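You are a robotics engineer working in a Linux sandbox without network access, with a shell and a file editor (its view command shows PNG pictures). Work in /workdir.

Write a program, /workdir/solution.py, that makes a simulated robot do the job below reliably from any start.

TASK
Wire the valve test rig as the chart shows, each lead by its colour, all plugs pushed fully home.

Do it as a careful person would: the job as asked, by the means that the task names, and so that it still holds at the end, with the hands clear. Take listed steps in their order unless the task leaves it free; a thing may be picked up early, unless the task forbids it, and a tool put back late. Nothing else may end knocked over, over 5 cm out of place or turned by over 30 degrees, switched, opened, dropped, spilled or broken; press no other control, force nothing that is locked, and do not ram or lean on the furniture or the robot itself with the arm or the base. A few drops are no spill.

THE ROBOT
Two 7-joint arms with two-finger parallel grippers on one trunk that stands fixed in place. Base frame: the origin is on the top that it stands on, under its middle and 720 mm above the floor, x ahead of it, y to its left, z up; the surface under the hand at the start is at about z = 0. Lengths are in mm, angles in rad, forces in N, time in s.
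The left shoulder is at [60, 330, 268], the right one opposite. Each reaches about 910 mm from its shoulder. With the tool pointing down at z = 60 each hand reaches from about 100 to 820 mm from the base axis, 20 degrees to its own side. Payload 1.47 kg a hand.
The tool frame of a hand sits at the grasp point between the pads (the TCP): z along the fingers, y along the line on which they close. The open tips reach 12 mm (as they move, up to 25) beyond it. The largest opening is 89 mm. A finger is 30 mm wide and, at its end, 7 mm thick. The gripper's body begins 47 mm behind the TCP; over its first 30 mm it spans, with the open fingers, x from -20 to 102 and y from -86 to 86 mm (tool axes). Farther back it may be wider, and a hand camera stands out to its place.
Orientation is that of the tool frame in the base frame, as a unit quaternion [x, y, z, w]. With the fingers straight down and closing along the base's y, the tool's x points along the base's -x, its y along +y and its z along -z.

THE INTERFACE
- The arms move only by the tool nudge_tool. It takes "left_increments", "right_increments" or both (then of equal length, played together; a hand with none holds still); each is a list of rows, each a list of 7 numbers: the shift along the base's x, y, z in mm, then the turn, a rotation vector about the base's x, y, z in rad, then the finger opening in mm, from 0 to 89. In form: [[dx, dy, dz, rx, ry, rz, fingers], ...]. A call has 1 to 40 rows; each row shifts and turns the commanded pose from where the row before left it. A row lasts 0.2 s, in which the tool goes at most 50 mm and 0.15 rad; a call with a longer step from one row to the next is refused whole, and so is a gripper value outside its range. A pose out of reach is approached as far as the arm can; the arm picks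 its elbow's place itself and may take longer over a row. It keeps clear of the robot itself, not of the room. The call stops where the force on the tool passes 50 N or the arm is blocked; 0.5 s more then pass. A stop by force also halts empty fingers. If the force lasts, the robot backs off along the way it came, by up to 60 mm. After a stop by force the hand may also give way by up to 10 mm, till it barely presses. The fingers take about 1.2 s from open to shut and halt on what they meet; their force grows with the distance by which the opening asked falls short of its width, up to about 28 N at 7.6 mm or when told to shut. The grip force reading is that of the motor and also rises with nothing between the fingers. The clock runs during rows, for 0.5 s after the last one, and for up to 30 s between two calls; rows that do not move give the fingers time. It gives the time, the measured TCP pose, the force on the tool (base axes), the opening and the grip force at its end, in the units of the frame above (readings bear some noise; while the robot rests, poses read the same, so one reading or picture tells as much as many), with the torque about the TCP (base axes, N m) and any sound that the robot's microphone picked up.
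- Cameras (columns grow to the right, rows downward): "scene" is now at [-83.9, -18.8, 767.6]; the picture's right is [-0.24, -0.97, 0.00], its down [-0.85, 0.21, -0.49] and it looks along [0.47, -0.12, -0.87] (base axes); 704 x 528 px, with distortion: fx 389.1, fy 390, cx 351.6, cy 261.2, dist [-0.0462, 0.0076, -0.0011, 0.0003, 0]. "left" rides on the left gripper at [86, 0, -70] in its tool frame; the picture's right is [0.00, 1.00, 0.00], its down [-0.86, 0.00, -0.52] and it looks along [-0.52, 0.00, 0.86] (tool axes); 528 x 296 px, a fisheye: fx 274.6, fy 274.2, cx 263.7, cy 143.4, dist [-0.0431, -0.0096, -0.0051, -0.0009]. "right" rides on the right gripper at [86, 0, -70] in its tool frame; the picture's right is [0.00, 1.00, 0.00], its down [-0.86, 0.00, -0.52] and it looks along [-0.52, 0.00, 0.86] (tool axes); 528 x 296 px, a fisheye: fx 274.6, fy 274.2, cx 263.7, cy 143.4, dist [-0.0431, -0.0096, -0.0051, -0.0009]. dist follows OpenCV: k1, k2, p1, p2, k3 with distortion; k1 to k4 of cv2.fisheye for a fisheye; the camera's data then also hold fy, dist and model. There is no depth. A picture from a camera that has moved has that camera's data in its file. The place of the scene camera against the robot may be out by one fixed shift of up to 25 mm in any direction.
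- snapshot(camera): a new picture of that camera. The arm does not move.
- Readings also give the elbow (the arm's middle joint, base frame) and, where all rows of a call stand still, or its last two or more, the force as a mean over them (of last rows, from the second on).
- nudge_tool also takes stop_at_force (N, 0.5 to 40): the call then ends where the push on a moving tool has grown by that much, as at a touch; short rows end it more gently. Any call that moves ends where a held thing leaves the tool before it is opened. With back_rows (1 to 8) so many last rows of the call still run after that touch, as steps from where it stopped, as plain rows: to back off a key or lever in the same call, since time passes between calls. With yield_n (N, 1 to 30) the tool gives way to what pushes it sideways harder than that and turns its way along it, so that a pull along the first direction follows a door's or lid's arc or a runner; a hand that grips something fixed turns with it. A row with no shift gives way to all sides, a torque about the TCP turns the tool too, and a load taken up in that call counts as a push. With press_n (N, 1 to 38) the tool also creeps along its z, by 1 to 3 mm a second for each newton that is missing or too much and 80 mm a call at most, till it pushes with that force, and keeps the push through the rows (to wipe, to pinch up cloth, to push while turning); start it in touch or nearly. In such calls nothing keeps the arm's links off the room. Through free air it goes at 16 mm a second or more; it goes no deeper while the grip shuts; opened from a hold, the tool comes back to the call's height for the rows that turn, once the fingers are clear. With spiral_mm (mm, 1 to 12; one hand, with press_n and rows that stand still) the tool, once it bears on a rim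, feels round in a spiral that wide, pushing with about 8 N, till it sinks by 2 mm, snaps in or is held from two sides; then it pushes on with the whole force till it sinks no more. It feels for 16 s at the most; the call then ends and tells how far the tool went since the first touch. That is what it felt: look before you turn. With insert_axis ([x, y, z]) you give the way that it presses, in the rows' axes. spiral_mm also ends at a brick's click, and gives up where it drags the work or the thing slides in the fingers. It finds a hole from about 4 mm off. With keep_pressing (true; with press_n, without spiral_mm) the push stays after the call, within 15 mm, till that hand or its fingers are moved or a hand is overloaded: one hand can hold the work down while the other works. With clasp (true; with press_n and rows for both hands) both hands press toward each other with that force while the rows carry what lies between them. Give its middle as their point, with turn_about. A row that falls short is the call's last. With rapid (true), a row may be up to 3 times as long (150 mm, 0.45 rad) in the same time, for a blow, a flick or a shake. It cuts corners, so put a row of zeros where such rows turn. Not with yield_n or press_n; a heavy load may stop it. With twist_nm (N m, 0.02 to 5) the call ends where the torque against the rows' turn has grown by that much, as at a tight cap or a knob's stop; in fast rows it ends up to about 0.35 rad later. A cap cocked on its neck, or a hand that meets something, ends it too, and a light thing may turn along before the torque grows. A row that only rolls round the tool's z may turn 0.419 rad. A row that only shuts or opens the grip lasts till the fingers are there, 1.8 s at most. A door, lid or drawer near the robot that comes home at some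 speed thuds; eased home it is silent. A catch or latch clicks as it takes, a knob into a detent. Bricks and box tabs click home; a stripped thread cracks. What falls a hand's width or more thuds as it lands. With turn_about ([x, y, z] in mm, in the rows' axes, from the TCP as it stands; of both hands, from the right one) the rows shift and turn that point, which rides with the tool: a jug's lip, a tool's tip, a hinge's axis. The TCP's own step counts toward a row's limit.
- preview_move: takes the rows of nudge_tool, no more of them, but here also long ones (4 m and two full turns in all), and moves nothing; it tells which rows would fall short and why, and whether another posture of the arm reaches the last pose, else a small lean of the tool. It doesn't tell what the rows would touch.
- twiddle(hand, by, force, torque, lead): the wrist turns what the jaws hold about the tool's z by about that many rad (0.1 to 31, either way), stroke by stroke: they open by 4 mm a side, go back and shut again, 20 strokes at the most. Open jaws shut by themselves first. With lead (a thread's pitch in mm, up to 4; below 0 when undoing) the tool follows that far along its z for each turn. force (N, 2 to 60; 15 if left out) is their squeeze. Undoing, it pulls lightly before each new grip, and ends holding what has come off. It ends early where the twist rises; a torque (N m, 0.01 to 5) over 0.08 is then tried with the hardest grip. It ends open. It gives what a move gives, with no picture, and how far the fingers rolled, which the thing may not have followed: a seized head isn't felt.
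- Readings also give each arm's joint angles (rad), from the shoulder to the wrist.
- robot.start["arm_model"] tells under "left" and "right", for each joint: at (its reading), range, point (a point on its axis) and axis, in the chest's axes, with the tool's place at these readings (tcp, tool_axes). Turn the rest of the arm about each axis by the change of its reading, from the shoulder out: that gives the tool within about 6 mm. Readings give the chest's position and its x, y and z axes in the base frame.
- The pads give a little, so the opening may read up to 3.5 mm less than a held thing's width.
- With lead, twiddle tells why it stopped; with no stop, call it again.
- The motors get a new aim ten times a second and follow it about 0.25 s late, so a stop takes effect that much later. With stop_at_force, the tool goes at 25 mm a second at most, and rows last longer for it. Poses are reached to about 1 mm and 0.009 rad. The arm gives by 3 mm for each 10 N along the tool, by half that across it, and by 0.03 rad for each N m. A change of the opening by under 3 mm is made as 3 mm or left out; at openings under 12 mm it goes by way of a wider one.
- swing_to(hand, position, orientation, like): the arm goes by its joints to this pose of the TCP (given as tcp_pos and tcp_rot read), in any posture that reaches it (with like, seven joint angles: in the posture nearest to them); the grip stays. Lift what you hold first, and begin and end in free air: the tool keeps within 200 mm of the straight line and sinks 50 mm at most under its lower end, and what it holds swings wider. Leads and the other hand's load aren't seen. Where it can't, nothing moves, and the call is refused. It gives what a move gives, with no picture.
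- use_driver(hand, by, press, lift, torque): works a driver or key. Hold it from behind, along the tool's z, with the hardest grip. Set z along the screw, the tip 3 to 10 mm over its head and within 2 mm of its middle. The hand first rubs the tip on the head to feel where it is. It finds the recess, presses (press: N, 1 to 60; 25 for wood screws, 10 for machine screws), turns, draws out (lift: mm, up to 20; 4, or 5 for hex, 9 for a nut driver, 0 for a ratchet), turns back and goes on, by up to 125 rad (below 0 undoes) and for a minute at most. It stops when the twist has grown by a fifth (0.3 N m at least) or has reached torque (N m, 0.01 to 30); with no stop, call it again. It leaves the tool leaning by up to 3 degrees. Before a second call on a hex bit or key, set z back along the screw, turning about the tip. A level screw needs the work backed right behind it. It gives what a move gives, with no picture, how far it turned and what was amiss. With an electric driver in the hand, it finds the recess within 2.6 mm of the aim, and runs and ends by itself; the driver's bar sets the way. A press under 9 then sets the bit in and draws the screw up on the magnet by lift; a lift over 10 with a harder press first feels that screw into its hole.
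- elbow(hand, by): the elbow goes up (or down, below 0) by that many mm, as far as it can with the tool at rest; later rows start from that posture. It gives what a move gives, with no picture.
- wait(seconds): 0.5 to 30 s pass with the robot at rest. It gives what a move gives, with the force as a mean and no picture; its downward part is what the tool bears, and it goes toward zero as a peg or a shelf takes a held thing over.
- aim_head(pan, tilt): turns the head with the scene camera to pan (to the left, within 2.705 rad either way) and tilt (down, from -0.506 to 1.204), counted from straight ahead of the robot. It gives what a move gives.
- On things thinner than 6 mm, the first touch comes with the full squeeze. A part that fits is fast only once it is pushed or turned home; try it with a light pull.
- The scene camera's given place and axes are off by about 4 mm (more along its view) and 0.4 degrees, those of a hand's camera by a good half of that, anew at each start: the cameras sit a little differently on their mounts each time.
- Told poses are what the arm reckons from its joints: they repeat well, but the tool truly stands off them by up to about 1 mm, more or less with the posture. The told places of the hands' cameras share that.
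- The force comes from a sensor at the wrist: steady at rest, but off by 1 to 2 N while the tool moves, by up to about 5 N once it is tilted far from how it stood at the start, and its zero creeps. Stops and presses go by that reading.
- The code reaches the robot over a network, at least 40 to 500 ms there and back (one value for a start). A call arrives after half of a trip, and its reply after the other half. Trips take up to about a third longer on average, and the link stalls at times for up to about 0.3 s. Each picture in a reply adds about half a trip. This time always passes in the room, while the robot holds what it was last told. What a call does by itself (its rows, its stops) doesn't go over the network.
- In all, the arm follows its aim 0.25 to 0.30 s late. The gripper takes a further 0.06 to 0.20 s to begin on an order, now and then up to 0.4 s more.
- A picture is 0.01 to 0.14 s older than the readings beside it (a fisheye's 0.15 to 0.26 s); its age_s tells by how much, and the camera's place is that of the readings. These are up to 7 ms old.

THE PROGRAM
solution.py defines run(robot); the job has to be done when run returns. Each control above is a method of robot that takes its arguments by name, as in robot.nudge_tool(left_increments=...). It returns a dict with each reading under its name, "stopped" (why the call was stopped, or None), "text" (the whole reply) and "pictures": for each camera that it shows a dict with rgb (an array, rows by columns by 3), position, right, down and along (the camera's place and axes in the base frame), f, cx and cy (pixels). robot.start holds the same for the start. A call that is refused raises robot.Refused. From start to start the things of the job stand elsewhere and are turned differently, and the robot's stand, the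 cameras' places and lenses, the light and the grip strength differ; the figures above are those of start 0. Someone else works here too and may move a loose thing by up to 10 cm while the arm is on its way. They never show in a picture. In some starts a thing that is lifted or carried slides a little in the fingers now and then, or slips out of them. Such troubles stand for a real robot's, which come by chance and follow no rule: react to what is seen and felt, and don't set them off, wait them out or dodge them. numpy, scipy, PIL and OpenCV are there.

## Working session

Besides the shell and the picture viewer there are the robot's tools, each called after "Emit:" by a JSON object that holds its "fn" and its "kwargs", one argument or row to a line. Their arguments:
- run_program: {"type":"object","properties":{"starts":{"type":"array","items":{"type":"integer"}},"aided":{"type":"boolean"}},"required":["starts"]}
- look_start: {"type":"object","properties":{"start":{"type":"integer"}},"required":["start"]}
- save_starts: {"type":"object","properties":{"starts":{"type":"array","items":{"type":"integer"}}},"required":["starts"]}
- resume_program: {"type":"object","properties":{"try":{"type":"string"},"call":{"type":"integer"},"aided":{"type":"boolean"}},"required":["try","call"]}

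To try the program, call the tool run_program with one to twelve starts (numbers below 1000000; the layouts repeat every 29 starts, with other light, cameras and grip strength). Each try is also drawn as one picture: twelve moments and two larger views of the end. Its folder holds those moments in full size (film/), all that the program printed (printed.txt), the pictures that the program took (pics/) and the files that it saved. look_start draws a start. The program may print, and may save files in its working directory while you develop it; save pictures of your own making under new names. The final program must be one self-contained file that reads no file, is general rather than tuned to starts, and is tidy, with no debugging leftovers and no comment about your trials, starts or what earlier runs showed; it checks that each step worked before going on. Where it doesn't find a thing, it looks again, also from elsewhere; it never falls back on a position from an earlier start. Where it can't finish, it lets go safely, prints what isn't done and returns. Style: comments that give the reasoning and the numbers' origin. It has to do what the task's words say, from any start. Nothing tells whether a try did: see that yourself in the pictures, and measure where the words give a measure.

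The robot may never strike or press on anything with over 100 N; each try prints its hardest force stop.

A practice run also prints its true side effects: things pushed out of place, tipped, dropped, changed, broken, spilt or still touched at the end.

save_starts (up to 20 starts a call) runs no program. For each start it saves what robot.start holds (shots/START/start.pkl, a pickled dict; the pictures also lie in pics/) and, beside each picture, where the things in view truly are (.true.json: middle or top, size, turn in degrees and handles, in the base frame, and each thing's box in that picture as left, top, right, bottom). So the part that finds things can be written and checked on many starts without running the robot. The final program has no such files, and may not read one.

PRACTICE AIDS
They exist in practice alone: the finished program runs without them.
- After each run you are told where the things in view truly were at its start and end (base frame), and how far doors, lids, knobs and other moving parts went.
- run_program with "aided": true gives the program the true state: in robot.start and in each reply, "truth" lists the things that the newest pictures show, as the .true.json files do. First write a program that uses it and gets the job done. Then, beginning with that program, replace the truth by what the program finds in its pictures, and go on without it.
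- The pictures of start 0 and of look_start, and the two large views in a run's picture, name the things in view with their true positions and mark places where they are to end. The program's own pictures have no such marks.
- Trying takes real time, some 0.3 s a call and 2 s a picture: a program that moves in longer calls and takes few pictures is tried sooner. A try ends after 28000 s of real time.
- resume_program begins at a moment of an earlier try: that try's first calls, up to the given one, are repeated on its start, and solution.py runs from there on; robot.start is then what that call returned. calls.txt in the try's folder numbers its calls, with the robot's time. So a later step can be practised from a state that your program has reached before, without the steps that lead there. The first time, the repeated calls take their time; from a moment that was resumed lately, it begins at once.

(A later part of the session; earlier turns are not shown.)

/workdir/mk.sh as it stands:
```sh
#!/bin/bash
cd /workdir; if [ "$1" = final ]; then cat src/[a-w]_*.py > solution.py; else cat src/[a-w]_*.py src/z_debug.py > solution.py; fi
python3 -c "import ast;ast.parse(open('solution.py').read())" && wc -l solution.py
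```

Emit:
{"fn": "run_program", "kwargs": {
  "starts": [154,167,174,175,176,177,178,179,180,183,196,181]
}}

```text
start 154: the program ran to its end; ended at 1986 s after 1321 calls; force stops 0; side effects: none; picture: runs/043_start154/film.png
truly, at the start (base frame, mm): black lead middle [252.0, -153.0, 3.0]; black plug middle [230.0, 34.0, 8.0], turned 16.0 degrees; black plug middle [272.0, -341.0, 8.0], turned 49.0 degrees; black lead middle [180.0, 377.0, 3.0]; black plug middle [174.0, 189.0, 8.0], turned 163.0 degrees; black plug middle [183.0, 566.0, 8.0], turned 170.0 degrees; red lead middle [352.0, 404.0, 3.0]; red plug middle [332.0, 228.0, 7.0], turned 168.0 degrees; red plug middle [370.0, 582.0, 7.0], turned 159.0 degrees; red lead middle [162.0, -80.0, 3.0]; red plug middle [144.0, 97.0, 7.0], turned 61.0 degrees; red plug middle [178.0, -258.0, 7.0], turned 46.0 degrees; teal lead middle [257.0, 334.0, 3.0]; teal plug middle [248.0, 153.0, 7.0], turned 15.0 degrees; teal plug middle [264.0, 514.0, 7.0], turned 172.0 degrees; yellow lead middle [345.0, -128.0, 3.0]
truly, at the end (base frame, mm): black lead middle [272.0, -50.0, 26.0]; black plug middle [369.0, 44.0, 40.0], turned 42.0 degrees; black plug middle [369.0, -116.0, 40.0], turned -91.0 degrees; black lead middle [283.0, 245.0, 32.0]; black plug middle [369.0, 135.0, 40.0], turned 92.0 degrees; black plug middle [369.0, 340.0, 40.0], turned 11.0 degrees; red lead middle [286.0, 269.0, 22.0]; red plug middle [359.0, 224.0, 40.0], turned -89.0 degrees; red plug middle [359.0, 295.0, 40.0], turned 90.0 degrees; red lead middle [277.0, -14.0, 29.0]; red plug middle [359.0, 89.0, 40.0], turned -19.0 degrees; red plug middle [359.0, -71.0, 40.0], turned -91.0 degrees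; teal lead middle [287.0, 301.0, 27.0]; teal plug middle [361.0, 180.0, 40.0], turned -98.0 degrees; teal plug middle [361.0, 427.0, 40.0], turned -86.0 degrees; yellow lead middle [276.0, -90.0, 29.0]
HEAT A: the left arm was held up
HEAT A: the left arm was held up
HEAT A: the lead snagged
TRIGGER: no room for the fingers
TRIGGER: a finger came down on something
VALVE B HEAT: no way on for the right arm
All twelve plugs are home.

start 167: the program ran to its end; ended at 1443 s after 1133 calls; force stops 0; side effects: none; picture: runs/043_start167/film.png
truly, at the start (base frame, mm): black lead middle [172.0, -187.0, 3.0]; black plug middle [193.0, 2.0, 8.0], turned 0.0 degrees; black plug middle [166.0, -374.0, 8.0], turned 78.0 degrees; black lead middle [167.0, 127.0, 3.0]; black plug middle [150.0, -60.0, 8.0], turned 161.0 degrees; black plug middle [182.0, 316.0, 8.0], turned 167.0 degrees; red lead middle [383.0, 166.0, 3.0]; red plug middle [393.0, -12.0, 7.0], turned 166.0 degrees; red plug middle [370.0, 344.0, 7.0], turned 171.0 degrees; red lead middle [205.0, -270.0, 3.0]; red plug middle [194.0, -92.0, 7.0], turned 63.0 degrees; red plug middle [215.0, -448.0, 7.0], turned 43.0 degrees; teal lead middle [389.0, 283.0, 4.0]; teal plug middle [376.0, 105.0, 7.0], turned 90.0 degrees; teal plug middle [374.0, 463.0, 7.0], turned 179.0 degrees; yellow lead middle [340.0, -195.0, 3.0]
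truly, at the end (base frame, mm): black lead middle [321.0, -179.0, 24.0]; black plug middle [419.0, -105.0, 40.0], turned -81.0 degrees; black plug middle [419.0, -265.0, 40.0], turned -90.0 degrees; black lead middle [348.0, 93.0, 42.0]; black plug middle [419.0, -15.0, 40.0], turned -91.0 degrees; black plug middle [419.0, 190.0, 40.0], turned -90.0 degrees; red lead middle [335.0, 141.0, 39.0]; red plug middle [409.0, 75.0, 39.0], turned -87.0 degrees; red plug middle [409.0, 145.0, 40.0], turned -91.0 degrees; red lead middle [323.0, -156.0, 24.0]; red plug middle [409.0, -61.0, 40.0], turned -50.0 degrees; red plug middle [409.0, -220.0, 40.0], turned -131.0 degrees; teal lead middle [337.0, 155.0, 28.0]; teal plug middle [410.0, 30.0, 40.0], turned -93.0 degrees; teal plug middle [411.0, 277.0, 40.0], turned -79.0 degrees; yellow lead middle [345.0, -241.0, 22.0]
HEAT A: no room for the fingers
VALVE B HEAT: a finger came down on something
VALVE B DRIVE: the plug did not go into its socket
LIGHT: no room for the fingers
VALVE B DRIVE: the lead is not where it was seen
VALVE B DRIVE: the plug did not go into its socket
All twelve plugs are home.

start 174: the program ran to its end; ended at 1590 s after 957 calls; force stops 0; side effects: none; picture: runs/043_start174/film.png
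truly, at the start (base frame, mm): black lead middle [288.0, -375.0, 3.0]; black plug middle [298.0, -187.0, 8.0], turned 7.0 degrees; black plug middle [277.0, -563.0, 8.0], turned 39.0 degrees; black lead middle [202.0, 99.0, 3.0]; black plug middle [197.0, -89.0, 8.0], turned 163.0 degrees; black plug middle [203.0, 288.0, 8.0], turned 171.0 degrees; red lead middle [375.0, 127.0, 3.0]; red plug middle [364.0, -50.0, 7.0], turned 171.0 degrees; red plug middle [384.0, 306.0, 7.0], turned 162.0 degrees; red lead middle [164.0, -257.0, 3.0]; red plug middle [160.0, -78.0, 7.0], turned 56.0 degrees; red plug middle [165.0, -435.0, 7.0], turned 41.0 degrees; teal lead middle [291.0, 119.0, 3.0]; teal plug middle [268.0, -60.0, 7.0], turned 11.0 degrees; teal plug middle [313.0, 298.0, 7.0], turned 167.0 degrees; yellow lead middle [363.0, -415.0, 3.0]
truly, at the end (base frame, mm): black lead middle [319.0, -294.0, 24.0]; black plug middle [419.0, -206.0, 40.0], turned -88.0 degrees; black plug middle [419.0, -366.0, 40.0], turned -91.0 degrees; black lead middle [326.0, -9.0, 28.0]; black plug middle [419.0, -115.0, 40.0], turned -100.0 degrees; black plug middle [419.0, 89.0, 40.0], turned -90.0 degrees; red lead middle [315.0, 25.0, 22.0]; red plug middle [409.0, -26.0, 40.0], turned -108.0 degrees; red plug middle [409.0, 45.0, 40.0], turned -88.0 degrees; red lead middle [318.0, -248.0, 29.0]; red plug middle [409.0, -161.0, 40.0], turned -81.0 degrees; red plug middle [409.0, -321.0, 40.0], turned -95.0 degrees; teal lead middle [339.0, 54.0, 26.0]; teal plug middle [411.0, -70.0, 40.0], turned -121.0 degrees; teal plug middle [411.0, 177.0, 40.0], turned -86.0 degrees; yellow lead middle [327.0, -357.0, 24.0]
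All twelve plugs are home.

start 175: the program ran to its end; ended at 1097 s after 836 calls; force stops 0; side effects: none; picture: runs/043_start175/film.png
truly, at the start (base frame, mm): black lead middle [307.0, -315.0, 3.0]; black plug middle [305.0, -127.0, 8.0], turned 10.0 degrees; black plug middle [308.0, -504.0, 8.0], turned 43.0 degrees; black lead middle [137.0, 100.0, 3.0]; black plug middle [81.0, -80.0, 8.0], turned 147.0 degrees; black plug middle [190.0, 281.0, 8.0], turned 155.0 degrees; red lead middle [347.0, 198.0, 3.0]; red plug middle [332.0, 21.0, 7.0], turned 170.0 degrees; red plug middle [359.0, 376.0, 7.0], turned 160.0 degrees; red lead middle [210.0, -243.0, 3.0]; red plug middle [243.0, -68.0, 7.0], turned 44.0 degrees; red plug middle [176.0, -418.0, 7.0], turned 30.0 degrees; teal lead middle [235.0, 209.0, 3.0]; teal plug middle [281.0, 34.0, 7.0], turned 33.0 degrees; teal plug middle [187.0, 383.0, 7.0], turned -170.0 degrees; yellow lead middle [394.0, -336.0, 3.0]
truly, at the end (base frame, mm): black lead middle [320.0, -194.0, 24.0]; black plug middle [419.0, -106.0, 40.0], turned -80.0 degrees; black plug middle [419.0, -265.0, 40.0], turned -92.0 degrees; black lead middle [327.0, 84.0, 33.0]; black plug middle [419.0, -15.0, 40.0], turned 90.0 degrees; black plug middle [419.0, 189.0, 40.0], turned 90.0 degrees; red lead middle [314.0, 124.0, 23.0]; red plug middle [409.0, 74.0, 40.0], turned -92.0 degrees; red plug middle [409.0, 145.0, 40.0], turned -90.0 degrees; red lead middle [319.0, -148.0, 28.0]; red plug middle [409.0, -61.0, 40.0], turned -46.0 degrees; red plug middle [409.0, -220.0, 40.0], turned -92.0 degrees; teal lead middle [339.0, 154.0, 27.0]; teal plug middle [411.0, 30.0, 40.0], turned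 154.0 degrees; teal plug middle [411.0, 277.0, 40.0], turned -88.0 degrees; yellow lead middle [327.0, -258.0, 24.0]
All twelve plugs are home.

start 176: the program ran to its end; ended at 1119 s after 810 calls; force stops 0; side effects: none; picture: runs/043_start176/film.png
truly, at the start (base frame, mm): black lead middle [303.0, -408.0, 3.0]; black plug middle [300.0, -219.0, 8.0], turned 11.0 degrees; black plug middle [303.0, -596.0, 8.0], turned 43.0 degrees; black lead middle [165.0, -3.0, 3.0]; black plug middle [114.0, -185.0, 8.0], turned 149.0 degrees; black plug middle [213.0, 179.0, 8.0], turned 156.0 degrees; red lead middle [371.0, 82.0, 3.0]; red plug middle [359.0, -95.0, 7.0], turned 171.0 degrees; red plug middle [380.0, 260.0, 7.0], turned 161.0 degrees; red lead middle [224.0, -388.0, 3.0]; red plug middle [199.0, -211.0, 7.0], turned 63.0 degrees; red plug middle [248.0, -564.0, 7.0], turned 49.0 degrees; teal lead middle [277.0, 83.0, 3.0]; teal plug middle [289.0, -97.0, 7.0], turned 22.0 degrees; teal plug middle [264.0, 263.0, 7.0], turned 179.0 degrees; yellow lead middle [404.0, -437.0, 3.0]
truly, at the end (base frame, mm): black lead middle [320.0, -294.0, 23.0]; black plug middle [419.0, -205.0, 40.0], turned 87.0 degrees; black plug middle [419.0, -365.0, 40.0], turned -92.0 degrees; black lead middle [326.0, -8.0, 35.0]; black plug middle [419.0, -115.0, 40.0], turned -111.0 degrees; black plug middle [419.0, 90.0, 40.0], turned -88.0 degrees; red lead middle [315.0, 26.0, 22.0]; red plug middle [409.0, -25.0, 40.0], turned -100.0 degrees; red plug middle [409.0, 45.0, 40.0], turned -88.0 degrees; red lead middle [319.0, -248.0, 29.0]; red plug middle [409.0, -160.0, 40.0], turned 87.0 degrees; red plug middle [409.0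, -320.0, 40.0], turned -94.0 degrees; teal lead middle [339.0, 55.0, 27.0]; teal plug middle [411.0, -70.0, 40.0], turned -96.0 degrees; teal plug middle [411.0, 177.0, 40.0], turned -89.0 degrees; yellow lead middle [328.0, -360.0, 23.0]
All twelve plugs are home.

start 177: the program ran to its end; ended at 1205 s after 863 calls; force stops 0; side effects: none; picture: runs/043_start177/film.png
truly, at the start (base frame, mm): black lead middle [172.0, -261.0, 3.0]; black plug middle [170.0, -72.0, 8.0], turned 10.0 degrees; black plug middle [173.0, -449.0, 8.0], turned 43.0 degrees; black lead middle [185.0, 112.0, 3.0]; black plug middle [208.0, -75.0, 8.0], turned 171.0 degrees; black plug middle [160.0, 299.0, 8.0], turned 179.0 degrees; red lead middle [363.0, 101.0, 3.0]; red plug middle [379.0, -77.0, 7.0], turned 180.0 degrees; red plug middle [345.0, 278.0, 7.0], turned 170.0 degrees; red lead middle [277.0, -347.0, 3.0]; red plug middle [300.0, -170.0, 7.0], turned 48.0 degrees; red plug middle [252.0, -523.0, 7.0], turned 33.0 degrees; teal lead middle [264.0, 118.0, 3.0]; teal plug middle [297.0, -60.0, 7.0], turned 29.0 degrees; teal plug middle [229.0, 295.0, 7.0], turned -175.0 degrees; yellow lead middle [369.0, -404.0, 3.0]
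truly, at the end (base frame, mm): black lead middle [319.0, -294.0, 25.0]; black plug middle [419.0, -206.0, 40.0], turned -80.0 degrees; black plug middle [419.0, -366.0, 40.0], turned -90.0 degrees; black lead middle [325.0, -9.0, 36.0]; black plug middle [419.0, -115.0, 40.0], turned -92.0 degrees; black plug middle [419.0, 89.0, 40.0], turned -89.0 degrees; red lead middle [314.0, 25.0, 23.0]; red plug middle [409.0, -26.0, 40.0], turned -92.0 degrees; red plug middle [409.0, 45.0, 40.0], turned -90.0 degrees; red lead middle [320.0, -249.0, 23.0]; red plug middle [409.0, -161.0, 39.0], turned 44.0 degrees; red plug middle [409.0, -321.0, 40.0], turned -97.0 degrees; teal lead middle [339.0, 54.0, 27.0]; teal plug middle [411.0, -70.0, 40.0], turned -93.0 degrees; teal plug middle [411.0, 177.0, 40.0], turned -87.0 degrees; yellow lead middle [327.0, -357.0, 24.0]
All twelve plugs are home.

start 178: the program ran to its end; ended at 1675 s after 1018 calls; force stops 0; side effects: none; picture: runs/043_start178/film.png
truly, at the start (base frame, mm): black lead middle [305.0, -277.0, 3.0]; black plug middle [309.0, -88.0, 8.0], turned 7.0 degrees; black plug middle [299.0, -465.0, 8.0], turned 43.0 degrees; black lead middle [160.0, 193.0, 3.0]; black plug middle [108.0, 12.0, 8.0], turned 148.0 degrees; black plug middle [210.0, 375.0, 8.0], turned 156.0 degrees; red lead middle [355.0, 278.0, 3.0]; red plug middle [338.0, 101.0, 7.0], turned 169.0 degrees; red plug middle [369.0, 456.0, 7.0], turned 160.0 degrees; red lead middle [223.0, -210.0, 3.0]; red plug middle [267.0, -37.0, 7.0], turned 43.0 degrees; red plug middle [178.0, -382.0, 7.0], turned 26.0 degrees; teal lead middle [246.0, 218.0, 3.0]; teal plug middle [222.0, 39.0, 7.0], turned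 11.0 degrees; teal plug middle [268.0, 396.0, 7.0], turned 167.0 degrees; yellow lead middle [313.0, -134.0, 3.0]
truly, at the end (base frame, mm): black lead middle [324.0, -154.0, 28.0]; black plug middle [419.0, -55.0, 40.0], turned 89.0 degrees; black plug middle [419.0, -215.0, 40.0], turned -91.0 degrees; black lead middle [326.0, 141.0, 28.0]; black plug middle [419.0, 35.0, 40.0], turned 100.0 degrees; black plug middle [419.0, 240.0, 40.0], turned -89.0 degrees; red lead middle [314.0, 174.0, 22.0]; red plug middle [409.0, 125.0, 40.0], turned 92.0 degrees; red plug middle [409.0, 195.0, 40.0], turned -87.0 degrees; red lead middle [318.0, -98.0, 31.0]; red plug middle [409.0, -10.0, 40.0], turned 67.0 degrees; red plug middle [409.0, -170.0, 40.0], turned -92.0 degrees; teal lead middle [339.0, 204.0, 26.0]; teal plug middle [411.0, 80.0, 40.0], turned 91.0 degrees; teal plug middle [411.0, 327.0, 40.0], turned 79.0 degrees; yellow lead middle [341.0, -186.0, 24.0]
DRIVE B: a finger came down on something
All twelve plugs are home.

start 179: the program ran to its end; ended at 1136 s after 805 calls; force stops 0; side effects: none; picture: runs/043_start179/film.png
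truly, at the start (base frame, mm): black lead middle [228.0, -205.0, 3.0]; black plug middle [167.0, -27.0, 8.0], turned 28.0 degrees; black plug middle [279.0, -387.0, 8.0], turned 167.0 degrees; black lead middle [254.0, 256.0, 4.0]; black plug middle [254.0, 68.0, 8.0], turned -16.0 degrees; black plug middle [252.0, 444.0, 8.0], turned -180.0 degrees; red lead middle [341.0, 167.0, 3.0]; red plug middle [334.0, -11.0, 7.0], turned 172.0 degrees; red plug middle [347.0, 345.0, 7.0], turned 163.0 degrees; red lead middle [303.0, -350.0, 4.0]; red plug middle [252.0, -180.0, 7.0], turned 18.0 degrees; red plug middle [344.0, -524.0, 7.0], turned -180.0 degrees; teal lead middle [267.0, 114.0, 4.0]; teal plug middle [264.0, -67.0, 7.0], turned 179.0 degrees; teal plug middle [273.0, 294.0, 7.0], turned -18.0 degrees; yellow lead middle [319.0, -306.0, 3.0]
truly, at the end (base frame, mm): black lead middle [320.0, -193.0, 24.0]; black plug middle [419.0, -105.0, 40.0], turned 89.0 degrees; black plug middle [419.0, -265.0, 40.0], turned -91.0 degrees; black lead middle [331.0, 98.0, 27.0]; black plug middle [419.0, -15.0, 40.0], turned 90.0 degrees; black plug middle [419.0, 190.0, 40.0], turned -89.0 degrees; red lead middle [314.0, 124.0, 24.0]; red plug middle [409.0, 75.0, 40.0], turned -94.0 degrees; red plug middle [409.0, 145.0, 40.0], turned -90.0 degrees; red lead middle [320.0, -148.0, 24.0]; red plug middle [409.0, -60.0, 40.0], turned -87.0 degrees; red plug middle [409.0, -220.0, 40.0], turned -90.0 degrees; teal lead middle [341.0, 147.0, 31.0]; teal plug middle [411.0, 30.0, 40.0], turned -93.0 degrees; teal plug middle [411.0, 277.0, 40.0], turned -89.0 degrees; yellow lead middle [327.0, -258.0, 24.0]
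VALVE A DRIVE: a finger came down on something
All twelve plugs are home.

start 180: the program ran to its end; ended at 1457 s after 953 calls; force stops 0; side effects: none; picture: runs/043_start180/film.png
truly, at the start (base frame, mm): black lead middle [288.0, -317.0, 3.0]; black plug middle [293.0, -128.0, 8.0], turned 8.0 degrees; black plug middle [281.0, -505.0, 8.0], turned 40.0 degrees; black lead middle [182.0, 108.0, 3.0]; black plug middle [165.0, -79.0, 8.0], turned 159.0 degrees; black plug middle [198.0, 296.0, 8.0], turned 166.0 degrees; red lead middle [368.0, 184.0, 3.0]; red plug middle [359.0, 6.0, 7.0], turned 172.0 degrees; red plug middle [375.0, 363.0, 7.0], turned 162.0 degrees; red lead middle [138.0, -171.0, 3.0]; red plug middle [92.0, 1.0, 7.0], turned 70.0 degrees; red plug middle [183.0, -344.0, 7.0], turned 55.0 degrees; teal lead middle [290.0, 202.0, 3.0]; teal plug middle [303.0, 22.0, 7.0], turned 22.0 degrees; teal plug middle [275.0, 382.0, 7.0], turned 179.0 degrees; yellow lead middle [393.0, -308.0, 3.0]
truly, at the end (base frame, mm): black lead middle [325.0, -199.0, 20.0]; black plug middle [419.0, -106.0, 40.0], turned 88.0 degrees; black plug middle [419.0, -266.0, 40.0], turned -91.0 degrees; black lead middle [326.0, 91.0, 29.0]; black plug middle [419.0, -15.0, 40.0], turned -97.0 degrees; black plug middle [419.0, 189.0, 40.0], turned -90.0 degrees; red lead middle [315.0, 125.0, 22.0]; red plug middle [409.0, 74.0, 40.0], turned -116.0 degrees; red plug middle [409.0, 145.0, 40.0], turned -89.0 degrees; red lead middle [334.0, -164.0, 25.0]; red plug middle [409.0, -221.0, 40.0], turned -90.0 degrees; red plug middle [409.0, -61.0, 40.0], turned -128.0 degrees; teal lead middle [339.0, 154.0, 27.0];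 teal plug middle [411.0, 30.0, 40.0], turned -96.0 degrees; teal plug middle [411.0, 277.0, 40.0], turned -92.0 degrees; yellow lead middle [331.0, -263.0, 22.0]
All twelve plugs are home.

start 183: the program ran to its end; ended at 2951 s after 2141 calls; force stops 0; side effects: none; picture: runs/043_start183/film.png
truly, at the start (base frame, mm): black lead middle [252.0, -153.0, 3.0]; black plug middle [230.0, 34.0, 8.0], turned 16.0 degrees; black plug middle [272.0, -341.0, 8.0], turned 49.0 degrees; black lead middle [180.0, 377.0, 3.0]; black plug middle [174.0, 189.0, 8.0], turned 163.0 degrees; black plug middle [183.0, 566.0, 8.0], turned 170.0 degrees; red lead middle [352.0, 404.0, 3.0]; red plug middle [332.0, 228.0, 7.0], turned 168.0 degrees; red plug middle [370.0, 582.0, 7.0], turned 159.0 degrees; red lead middle [162.0, -80.0, 3.0]; red plug middle [143.0, 97.0, 7.0], turned 61.0 degrees; red plug middle [178.0, -258.0, 7.0], turned 46.0 degrees; teal lead middle [257.0, 334.0, 3.0]; teal plug middle [248.0, 153.0, 7.0], turned 16.0 degrees; teal plug middle [264.0, 514.0, 7.0], turned 172.0 degrees; yellow lead middle [345.0, -128.0, 3.0]
truly, at the end (base frame, mm): black lead middle [270.0, -44.0, 22.0]; black plug middle [369.0, 45.0, 40.0], turned -88.0 degrees; black plug middle [369.0, -115.0, 40.0], turned -94.0 degrees; black lead middle [275.0, 242.0, 32.0]; black plug middle [369.0, 135.0, 40.0], turned -93.0 degrees; black plug middle [369.0, 340.0, 40.0], turned -89.0 degrees; red lead middle [269.0, 249.0, 42.0]; red plug middle [359.0, 225.0, 40.0], turned -91.0 degrees; red plug middle [359.0, 295.0, 40.0], turned 89.0 degrees; red lead middle [270.0, 2.0, 24.0]; red plug middle [359.0, 90.0, 40.0], turned 85.0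 degrees; red plug middle [359.0, -70.0, 40.0], turned -96.0 degrees; teal lead middle [288.0, 306.0, 32.0]; teal plug middle [361.0, 180.0, 40.0], turned 98.0 degrees; teal plug middle [361.0, 427.0, 40.0], turned -88.0 degrees; yellow lead middle [277.0, -110.0, 29.0]
HEAT A: the lead snagged
TRIGGER: a finger came down on something
TRIGGER: a finger came down on something
VALVE A HEAT: no room for the fingers
VALVE A DRIVE: a finger came down on something
VALVE A HEAT: no room for the fingers
VALVE A DRIVE: a finger came down on something
VALVE A HEAT: the lead snagged
VALVE A HEAT: a finger came down on something
VALVE A HEAT: the lead snagged
VALVE A DRIVE: a finger came down on something
VALVE A DRIVE: a finger came down on something
VALVE A DRIVE: a finger came down on something
VALVE A DRIVE: a finger came down on something
VALVE A DRIVE: a finger came down on something
VALVE A DRIVE: a finger came down on something
VALVE A DRIVE: a finger came down on something
VALVE A DRIVE: a finger came down on something
VALVE A DRIVE: a finger came down on something
VALVE A DRIVE: a finger came down on something
Not known to be home: CAMERA TRIGGER

start 196: the program ran to its end; ended at 1663 s after 1277 calls; force stops 1, the hardest at 50 N; side effects: none; picture: runs/043_start196/film.png
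truly, at the start (base frame, mm): black lead middle [172.0, -187.0, 3.0]; black plug middle [193.0, 2.0, 8.0], turned 0.0 degrees; black plug middle [166.0, -374.0, 8.0], turned 78.0 degrees; black lead middle [167.0, 127.0, 3.0]; black plug middle [150.0, -60.0, 8.0], turned 161.0 degrees; black plug middle [182.0, 316.0, 8.0], turned 167.0 degrees; red lead middle [383.0, 166.0, 3.0]; red plug middle [393.0, -12.0, 7.0], turned 166.0 degrees; red plug middle [370.0, 344.0, 7.0], turned 171.0 degrees; red lead middle [205.0, -270.0, 3.0]; red plug middle [194.0, -92.0, 7.0], turned 63.0 degrees; red plug middle [215.0, -448.0, 7.0], turned 43.0 degrees; teal lead middle [389.0, 283.0, 4.0]; teal plug middle [376.0, 105.0, 7.0], turned 90.0 degrees; teal plug middle [374.0, 463.0, 7.0], turned 179.0 degrees; yellow lead middle [340.0, -195.0, 3.0]
truly, at the end (base frame, mm): black lead middle [320.0, -176.0, 22.0]; black plug middle [419.0, -105.0, 40.0], turned -88.0 degrees; black plug middle [419.0, -265.0, 40.0], turned -89.0 degrees; black lead middle [326.0, 92.0, 33.0]; black plug middle [419.0, -15.0, 40.0], turned 100.0 degrees; black plug middle [419.0, 190.0, 40.0], turned -90.0 degrees; red lead middle [316.0, 126.0, 21.0]; red plug middle [409.0, 74.0, 40.0], turned 124.0 degrees; red plug middle [409.0, 145.0, 40.0], turned -85.0 degrees; red lead middle [325.0, -161.0, 23.0]; red plug middle [409.0, -61.0, 40.0], turned -69.0 degrees; red plug middle [409.0, -221.0, 40.0], turned 105.0 degrees; teal lead middle [339.0, 154.0, 28.0]; teal plug middle [411.0, 30.0, 40.0], turned 94.0 degrees; teal plug middle [411.0, 277.0, 40.0], turned -89.0 degrees; yellow lead middle [341.0, -241.0, 22.0]
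VALVE B HEAT: a finger came down on something
VALVE B DRIVE: the right arm was stopped in row 3 (right hand): the force on the tool passed its limit at 50 N (the readings are from after the stop); the commanded pose is now the measured one
VALVE B DRIVE: the lead is not where it was seen
VALVE B DRIVE: the lead is not where it was seen
VALVE B DRIVE: the lead is not where it was seen
VALVE B DRIVE: the lead is not where it was seen
VALVE B DRIVE: the lead is not where it was seen
VALVE B DRIVE: the lead is not where it was seen
Not known to be home: VALVE B DRIVE

start 181: the program ran to its end; ended at 2184 s after 1638 calls; force stops 0; side effects: none; picture: runs/043_start181/film.png
truly, at the start (base frame, mm): black lead middle [247.0, -372.0, 3.0]; black plug middle [225.0, -184.0, 8.0], turned 16.0 degrees; black plug middle [268.0, -559.0, 8.0], turned 49.0 degrees; black lead middle [117.0, 74.0, 3.0]; black plug middle [99.0, -113.0, 8.0], turned 159.0 degrees; black plug middle [133.0, 262.0, 8.0], turned 166.0 degrees; red lead middle [327.0, 49.0, 3.0]; red plug middle [319.0, -129.0, 7.0], turned 172.0 degrees; red plug middle [333.0, 227.0, 7.0], turned 163.0 degrees; red lead middle [196.0, -249.0, 3.0]; red plug middle [213.0, -72.0, 7.0], turned 48.0 degrees; red plug middle [178.0, -427.0, 7.0], turned 35.0 degrees; teal lead middle [196.0, 25.0, 3.0]; teal plug middle [141.0, -148.0, 7.0], turned 0.0 degrees; teal plug middle [250.0, 197.0, 7.0], turned 157.0 degrees; yellow lead middle [286.0, -267.0, 3.0]
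truly, at the end (base frame, mm): black lead middle [270.0, -294.0, 22.0]; black plug middle [369.0, -205.0, 40.0], turned -87.0 degrees; black plug middle [369.0, -365.0, 40.0], turned -91.0 degrees; black lead middle [276.0, -10.0, 26.0]; black plug middle [369.0, -115.0, 40.0], turned -95.0 degrees; black plug middle [369.0, 90.0, 40.0], turned -89.0 degrees; red lead middle [331.0, 42.0, 12.0]; red plug middle [280.0, -54.0, 7.0], turned 109.0 degrees; red plug middle [359.0, 45.0, 40.0], turned -20.0 degrees; red lead middle [269.0, -248.0, 26.0]; red plug middle [359.0, -160.0, 40.0], turned -84.0 degrees; red plug middle [359.0, -320.0, 40.0], turned -92.0 degrees; teal lead middle [290.0, 49.0, 28.0]; teal plug middle [361.0, -70.0, 40.0], turned -93.0 degrees; teal plug middle [361.0, 177.0, 40.0], turned -88.0 degrees; yellow lead middle [296.0, -340.0, 27.0]
HEAT A: a finger came down on something
HEAT A: the lead snagged
HEAT A: no room for the fingers
HEAT A: the lead snagged
HEAT A: the lead snagged
HEAT A: the lead snagged
HEAT A: the lead snagged
HEAT A: a finger came down on something
HEAT A: a finger came down on something
HEAT A: no way on for the left arm
HEAT A: no room for the fingers
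Not known to be home: HEAT A
```

```bash
cd /workdir && cat blk.sh t41.py last.sh res1.sh && grep -n -E "^(DO|SURVEY|PRINT|INSPECT)" runs/043_start196/log.txt | cut -c1-220 | tail -70
```

```text
#!/bin/bash
# blk.sh RUN N [pattern] : the log block of one action
awk "/^DO $2 /{f=1} /^SURVEY/{f=0} f" runs/$1/log.txt | grep -E "${3:-.}" | sed -E 's/ Q [-0-9.,]+//; s/ t[0-9]+ / /; s/\[ +/[/g; s/  +/ /g; s/stopped in row [0-9]+ \((left|right) hand\)/STOP/' | cut -c1-${W:-170}
exec(open('dev.py').read())
ims=[]
for a in sys.argv[1:]:
    if '_' in a: rig,M,view=load_run('runs/'+a); tag=a[9:]; continue
    n=int(a); ims.append(label(cv2.resize(bright(view(n).picture['rgb']),(528,296)),f"{tag}: {n} {M[n]['who']}"))
save('a.png',tile(ims,3))
#!/bin/bash
d=$(ls -d runs/* | tail -${2:-1} | head -1); echo $d; grep -E "${1:-.}" $d/log.txt | sed -E 's/ Q [-0-9.,]+//; s/ t[0-9]+ / /; s/\[ +/[/g; s/  +/ /g; s/gap .* q7 [-0-9.]+//; s/push<insert . nudge//; s/ op .* g [0-9.]+//' | cut -c1-150
#!/bin/bash
# res1.sh RUN N ROUNDS
./mk.sh >/dev/null; python mkresume.py $1 $2; echo "ROUNDS = $3" >> solution.py
41:SURVEY 34 TRIGGER:(-83,15,89|0.80) DRIVEB:(-232,30,84|0.75) LIGHT:(-46,140,-97|0.77) HEATA:(-29,20,-87|0.83) HEATB:(-231,-55,93|0.81) DRIVEA:(-273,-12,-91|0.72) VAHEAT:(-53,377,94|0.96) VBHEAT:(-209,-408,-86|0.89) VAD
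42:DO 39 tow left HEAT A socket [423.2  74.2  40. ] aim [0. 0. 0.] [-55.5 246.3  29.1  61.5  32.1   0. ] [-220.1  238.7   29.1  127.8   32.1    0. ]
80:SURVEY 71 TRIGGER:(-83,15,89|0.79) DRIVEB:(-232,29,84|0.73) HEATA:(-57,83,-44|0.88) HEATB:(-231,-55,94|0.81) LIGHT:(-143,167,-119|0.87) DRIVEA:(-273,-12,-91|0.71) VBHEAT:(-209,-408,-86|0.90) VBDRIVE:(-256,-324,-93|0.7
81:DO 76 connect left TRIGGER socket [ 423.3 -150.7   40. ] aim [0. 0. 0.] [-83.4   5.5  27.1  89.3  10.    0. ]
138:SURVEY 127 DRIVEB:(-232,30,84|0.75) HEATB:(-231,-55,93|0.78) HEATA:(-57,83,-47|0.89) DRIVEA:(-273,-12,-92|0.73) LIGHT:(-143,166,-121|0.83) VBHEAT:(-209,-407,-86|0.89) VBDRIVE:(-257,-325,-94|0.78) LIGHTPOWER:(-49,491,
139:DO 132 connect left DRIVE B socket [ 423.3 -105.7   40. ] aim [ 0.4  0.1 -0.2] [-232.8   20.7   27.1   84.3   10.     0. ]
198:SURVEY 185 HEATB:(-231,-55,92|0.89) HEATA:(-57,83,-47|0.89) DRIVEA:(-273,-12,-93|0.67) LIGHT:(-143,168,-120|0.84) VBHEAT:(-209,-408,-86|0.87) VBDRIVE:(-249,-305,-119|0.67) LIGHTPOWER:(-49,492,94|0.85) CAMERATRIGGER:(
199:DO 190 connect left HEAT B socket [423.3 -60.7  40. ] aim [0.5 0.2 0.1] [-230.2  -64.4   27.1   92.1   10.     0. ]
249:SURVEY 234 HEATA:(-57,83,-48|0.85) DRIVEA:(-273,-12,-94|0.68) LIGHT:(-143,166,-121|0.80) VBHEAT:(-216,-283,-93|0.87) VBDRIVE:(-233,-273,-123|0.56) LIGHTPOWER:(-49,491,92|0.84) CAMERATRIGGER:(-85,-328,-87|0.73) VAHEAT
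250:DO 239 connect right HEAT A socket [423.2  74.2  40. ] aim [0. 0. 0.] [-63.2  89.8  27.1 -47.9  10.    0. ]
298:SURVEY 281 LIGHT:(-163,154,-110|0.74) DRIVEA:(-273,-14,-92|0.68) VBHEAT:(-216,-282,-94|0.84) VBDRIVE:(-236,-278,-123|0.51) LIGHTPOWER:(-47,489,77|0.84) CAMERATRIGGER:(-85,-328,-86|0.72) VAHEAT:(-171,356,77|0.96) VADR
299:DO 286 connect right LIGHT socket [423.2  29.2  40. ] aim [0.6 0.3 0. ] [-159.5  162.1   27.1 -110.    10.     0. ]
351:SURVEY 332 DRIVEA:(-273,-12,-95|0.65) VAHEAT:(-172,356,76|0.97) VBHEAT:(-216,-283,-94|0.83) VADRIVE:(-242,338,86|0.91) VBDRIVE:(-234,-273,-124|0.53) LIGHTPOWER:(-101,352,69|0.84) CAMERATRIGGER:(-85,-328,-86|0.70)
352:DO 337 connect right DRIVE A socket [423.2 -15.8  40. ] aim [ 1.2  0.3 -0. ] [-272.4   -3.3   27.1  -95.    10.     0. ]
413:SURVEY 392 VAHEAT:(-172,356,77|0.97) VBHEAT:(-216,-283,-93|0.86) VADRIVE:(-231,274,116|0.88) VBDRIVE:(-233,-273,-122|0.56) LIGHTPOWER:(-101,351,69|0.85) CAMERATRIGGER:(-85,-328,-87|0.76)
414:DO 397 connect left VALVE A HEAT socket [423.1 144.2  40. ] aim [0.7 0.2 0. ] [-174.   345.4   27.8   77.1   14.     0. ]
488:SURVEY 465 VBHEAT:(-216,-283,-93|0.87) VADRIVE:(-231,273,116|0.87) VBDRIVE:(-233,-273,-123|0.57) LIGHTPOWER:(-101,351,69|0.85) CAMERATRIGGER:(-85,-328,-87|0.76)
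489:DO 470 connect right VALVE B HEAT socket [ 423.4 -220.7   40. ] aim [0.8 0.5 0.1] [-216.  -274.3   27.1  -92.9   10.     0. ]
507:PRINT VALVE B HEAT: a finger came down on something
523:SURVEY 497 VBHEAT:(-216,-283,-93|0.88) VADRIVE:(-231,273,116|0.85) VBDRIVE:(-233,-273,-123|0.57) LIGHTPOWER:(-101,351,68|0.85) CAMERATRIGGER:(-85,-328,-86|0.76)
524:DO 502 tow left VALVE B HEAT socket [ 423.4 -220.7   40. ] aim [ 0.5  0.2 -0.1] [-204.4 -222.5   26.3   82.8    5.7    0. ] [-180.5 -230.5   26.3   82.8    5.7    0. ]
554:SURVEY 526 VBHEAT:(-185,-291,-86|0.85) VADRIVE:(-231,274,115|0.87) VBDRIVE:(-204,-293,-111|0.53) LIGHTPOWER:(-101,351,70|0.85) CAMERATRIGGER:(-85,-328,-87|0.74)
555:DO 531 connect right VALVE B HEAT socket [ 423.4 -220.7   40. ] aim [0.8 0.5 0.1] [-185.7 -281.5   27.1  -86.4   10.     0. ]
634:SURVEY 604 VADRIVE:(-231,273,115|0.86) VBDRIVE:(-145,-259,-114|0.74) LIGHTPOWER:(-101,351,71|0.85) CAMERATRIGGER:(-85,-328,-87|0.75)
635:DO 609 connect left VALVE A DRIVE socket [423.1 189.2  40. ] aim [ 0.5  0.2 -0.1] [-227.3  265.2   27.1  115.    10.     0. ]
696:SURVEY 664 VBDRIVE:(-145,-258,-114|0.75) LIGHTPOWER:(-101,351,69|0.87) CAMERATRIGGER:(-85,-327,-87|0.76)
697:DO 669 connect right VALVE B DRIVE socket [ 423.4 -265.7   40. ] aim [ 1.2  0.5 -0.2] [-140.2 -247.6   27.8 -113.6   14.     0. ]
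773:PRINT VALVE B DRIVE: the right arm was stopped in row 3 (right hand): the force on the tool passed its limit at 50 N (the readings are from after the stop); the commanded pose is now the measured one
784:SURVEY 749 VBDRIVE:none LIGHTPOWER:(-101,351,69|0.87) CAMERATRIGGER:(-85,-327,-87|0.74)
785:DO 754 connect left LIGHT POWER socket [423.  276.7  40. ] aim [0.8 0.2 0.1] [-104.6  342.4   27.1   68.6   10.     0. ]
835:SURVEY 798 VBDRIVE:none CAMERATRIGGER:(-85,-327,-86|0.74)
836:DO 803 connect right CAMERA TRIGGER socket [ 423.5 -353.2   40. ] aim [ 1.2  0.5 -0.2] [ -85.5 -318.1   27.1  -86.4   10.     0. ]
885:SURVEY 846 VBDRIVE:none
927:SURVEY 887 VBDRIVE:none
928:DO 892 tow left VALVE B DRIVE socket [ 423.4 -265.7   40. ] aim [0.6 0.3 0.2] [-144.5 -261.6   26.3   67.2    5.7    0. ] [-168.5 -269.5   26.3   67.2    5.7    0. ] BODY
936:PRINT VALVE B DRIVE: the lead is not where it was seen
946:SURVEY 903 VBDRIVE:none
988:SURVEY 944 VBDRIVE:none
989:DO 949 tow left VALVE B DRIVE socket [ 423.4 -265.7   40. ] aim [0.6 0.3 0.2] [-144.5 -261.6   26.3   67.2    5.7    0. ] [-168.5 -269.5   26.3   67.2    5.7    0. ] BODY
996:PRINT VALVE B DRIVE: the lead is not where it was seen
1006:SURVEY 959 VBDRIVE:none
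1048:SURVEY 1000 VBDRIVE:none
1049:DO 1005 tow left VALVE B DRIVE socket [ 423.4 -265.7   40. ] aim [0.6 0.3 0.2] [-141.8 -255.1   26.3 -112.8    5.7    0. ] [-165.8 -263.1   26.3 -112.8    5.7    0. ] BODY
1059:PRINT VALVE B DRIVE: the lead is not where it was seen
1071:SURVEY 1020 VBDRIVE:none
1113:SURVEY 1061 VBDRIVE:none
1114:DO 1066 tow left VALVE B DRIVE socket [ 423.4 -265.7   40. ] aim [0.6 0.3 0.2] [ -80.6 -243.6   26.3  317.1    5.7    0. ] [-104.6 -235.6   26.3  317.1    5.7    0. ]
1122:PRINT VALVE B DRIVE: the lead is not where it was seen
1132:SURVEY 1077 VBDRIVE:none
1174:SURVEY 1118 VBDRIVE:none
1175:DO 1123 tow left VALVE B DRIVE socket [ 423.4 -265.7   40. ] aim [0.6 0.3 0.2] [ -80.6 -243.7   26.3  318.4    5.7    0. ] [-104.6 -235.7   26.3  318.4    5.7    0. ]
1183:PRINT VALVE B DRIVE: the lead is not where it was seen
1193:SURVEY 1134 VBDRIVE:none
1235:SURVEY 1175 VBDRIVE:none
1236:DO 1180 tow left VALVE B DRIVE socket [ 423.4 -265.7   40. ] aim [0.6 0.3 0.2] [ -65.5 -258.5   26.3  315.2    5.7    0. ] [ -74.1 -235.4   26.3  332.6    5.7    0. ]
1244:PRINT VALVE B DRIVE: the lead is not where it was seen
1254:SURVEY 1191 VBDRIVE:none
1296:SURVEY 1232 VBDRIVE:none
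1307:INSPECT VALVE A DRIVE True
1308:INSPECT VALVE A HEAT True
1309:INSPECT LIGHT POWER True
1320:INSPECT DRIVE A True
1321:INSPECT HEAT A True
1322:INSPECT LIGHT True
1333:INSPECT DRIVE B True
1334:INSPECT HEAT B True
1335:INSPECT TRIGGER True
1346:INSPECT VALVE B HEAT True
1347:INSPECT CAMERA TRIGGER True
1348:PRINT Not known to be home: VALVE B DRIVE
```

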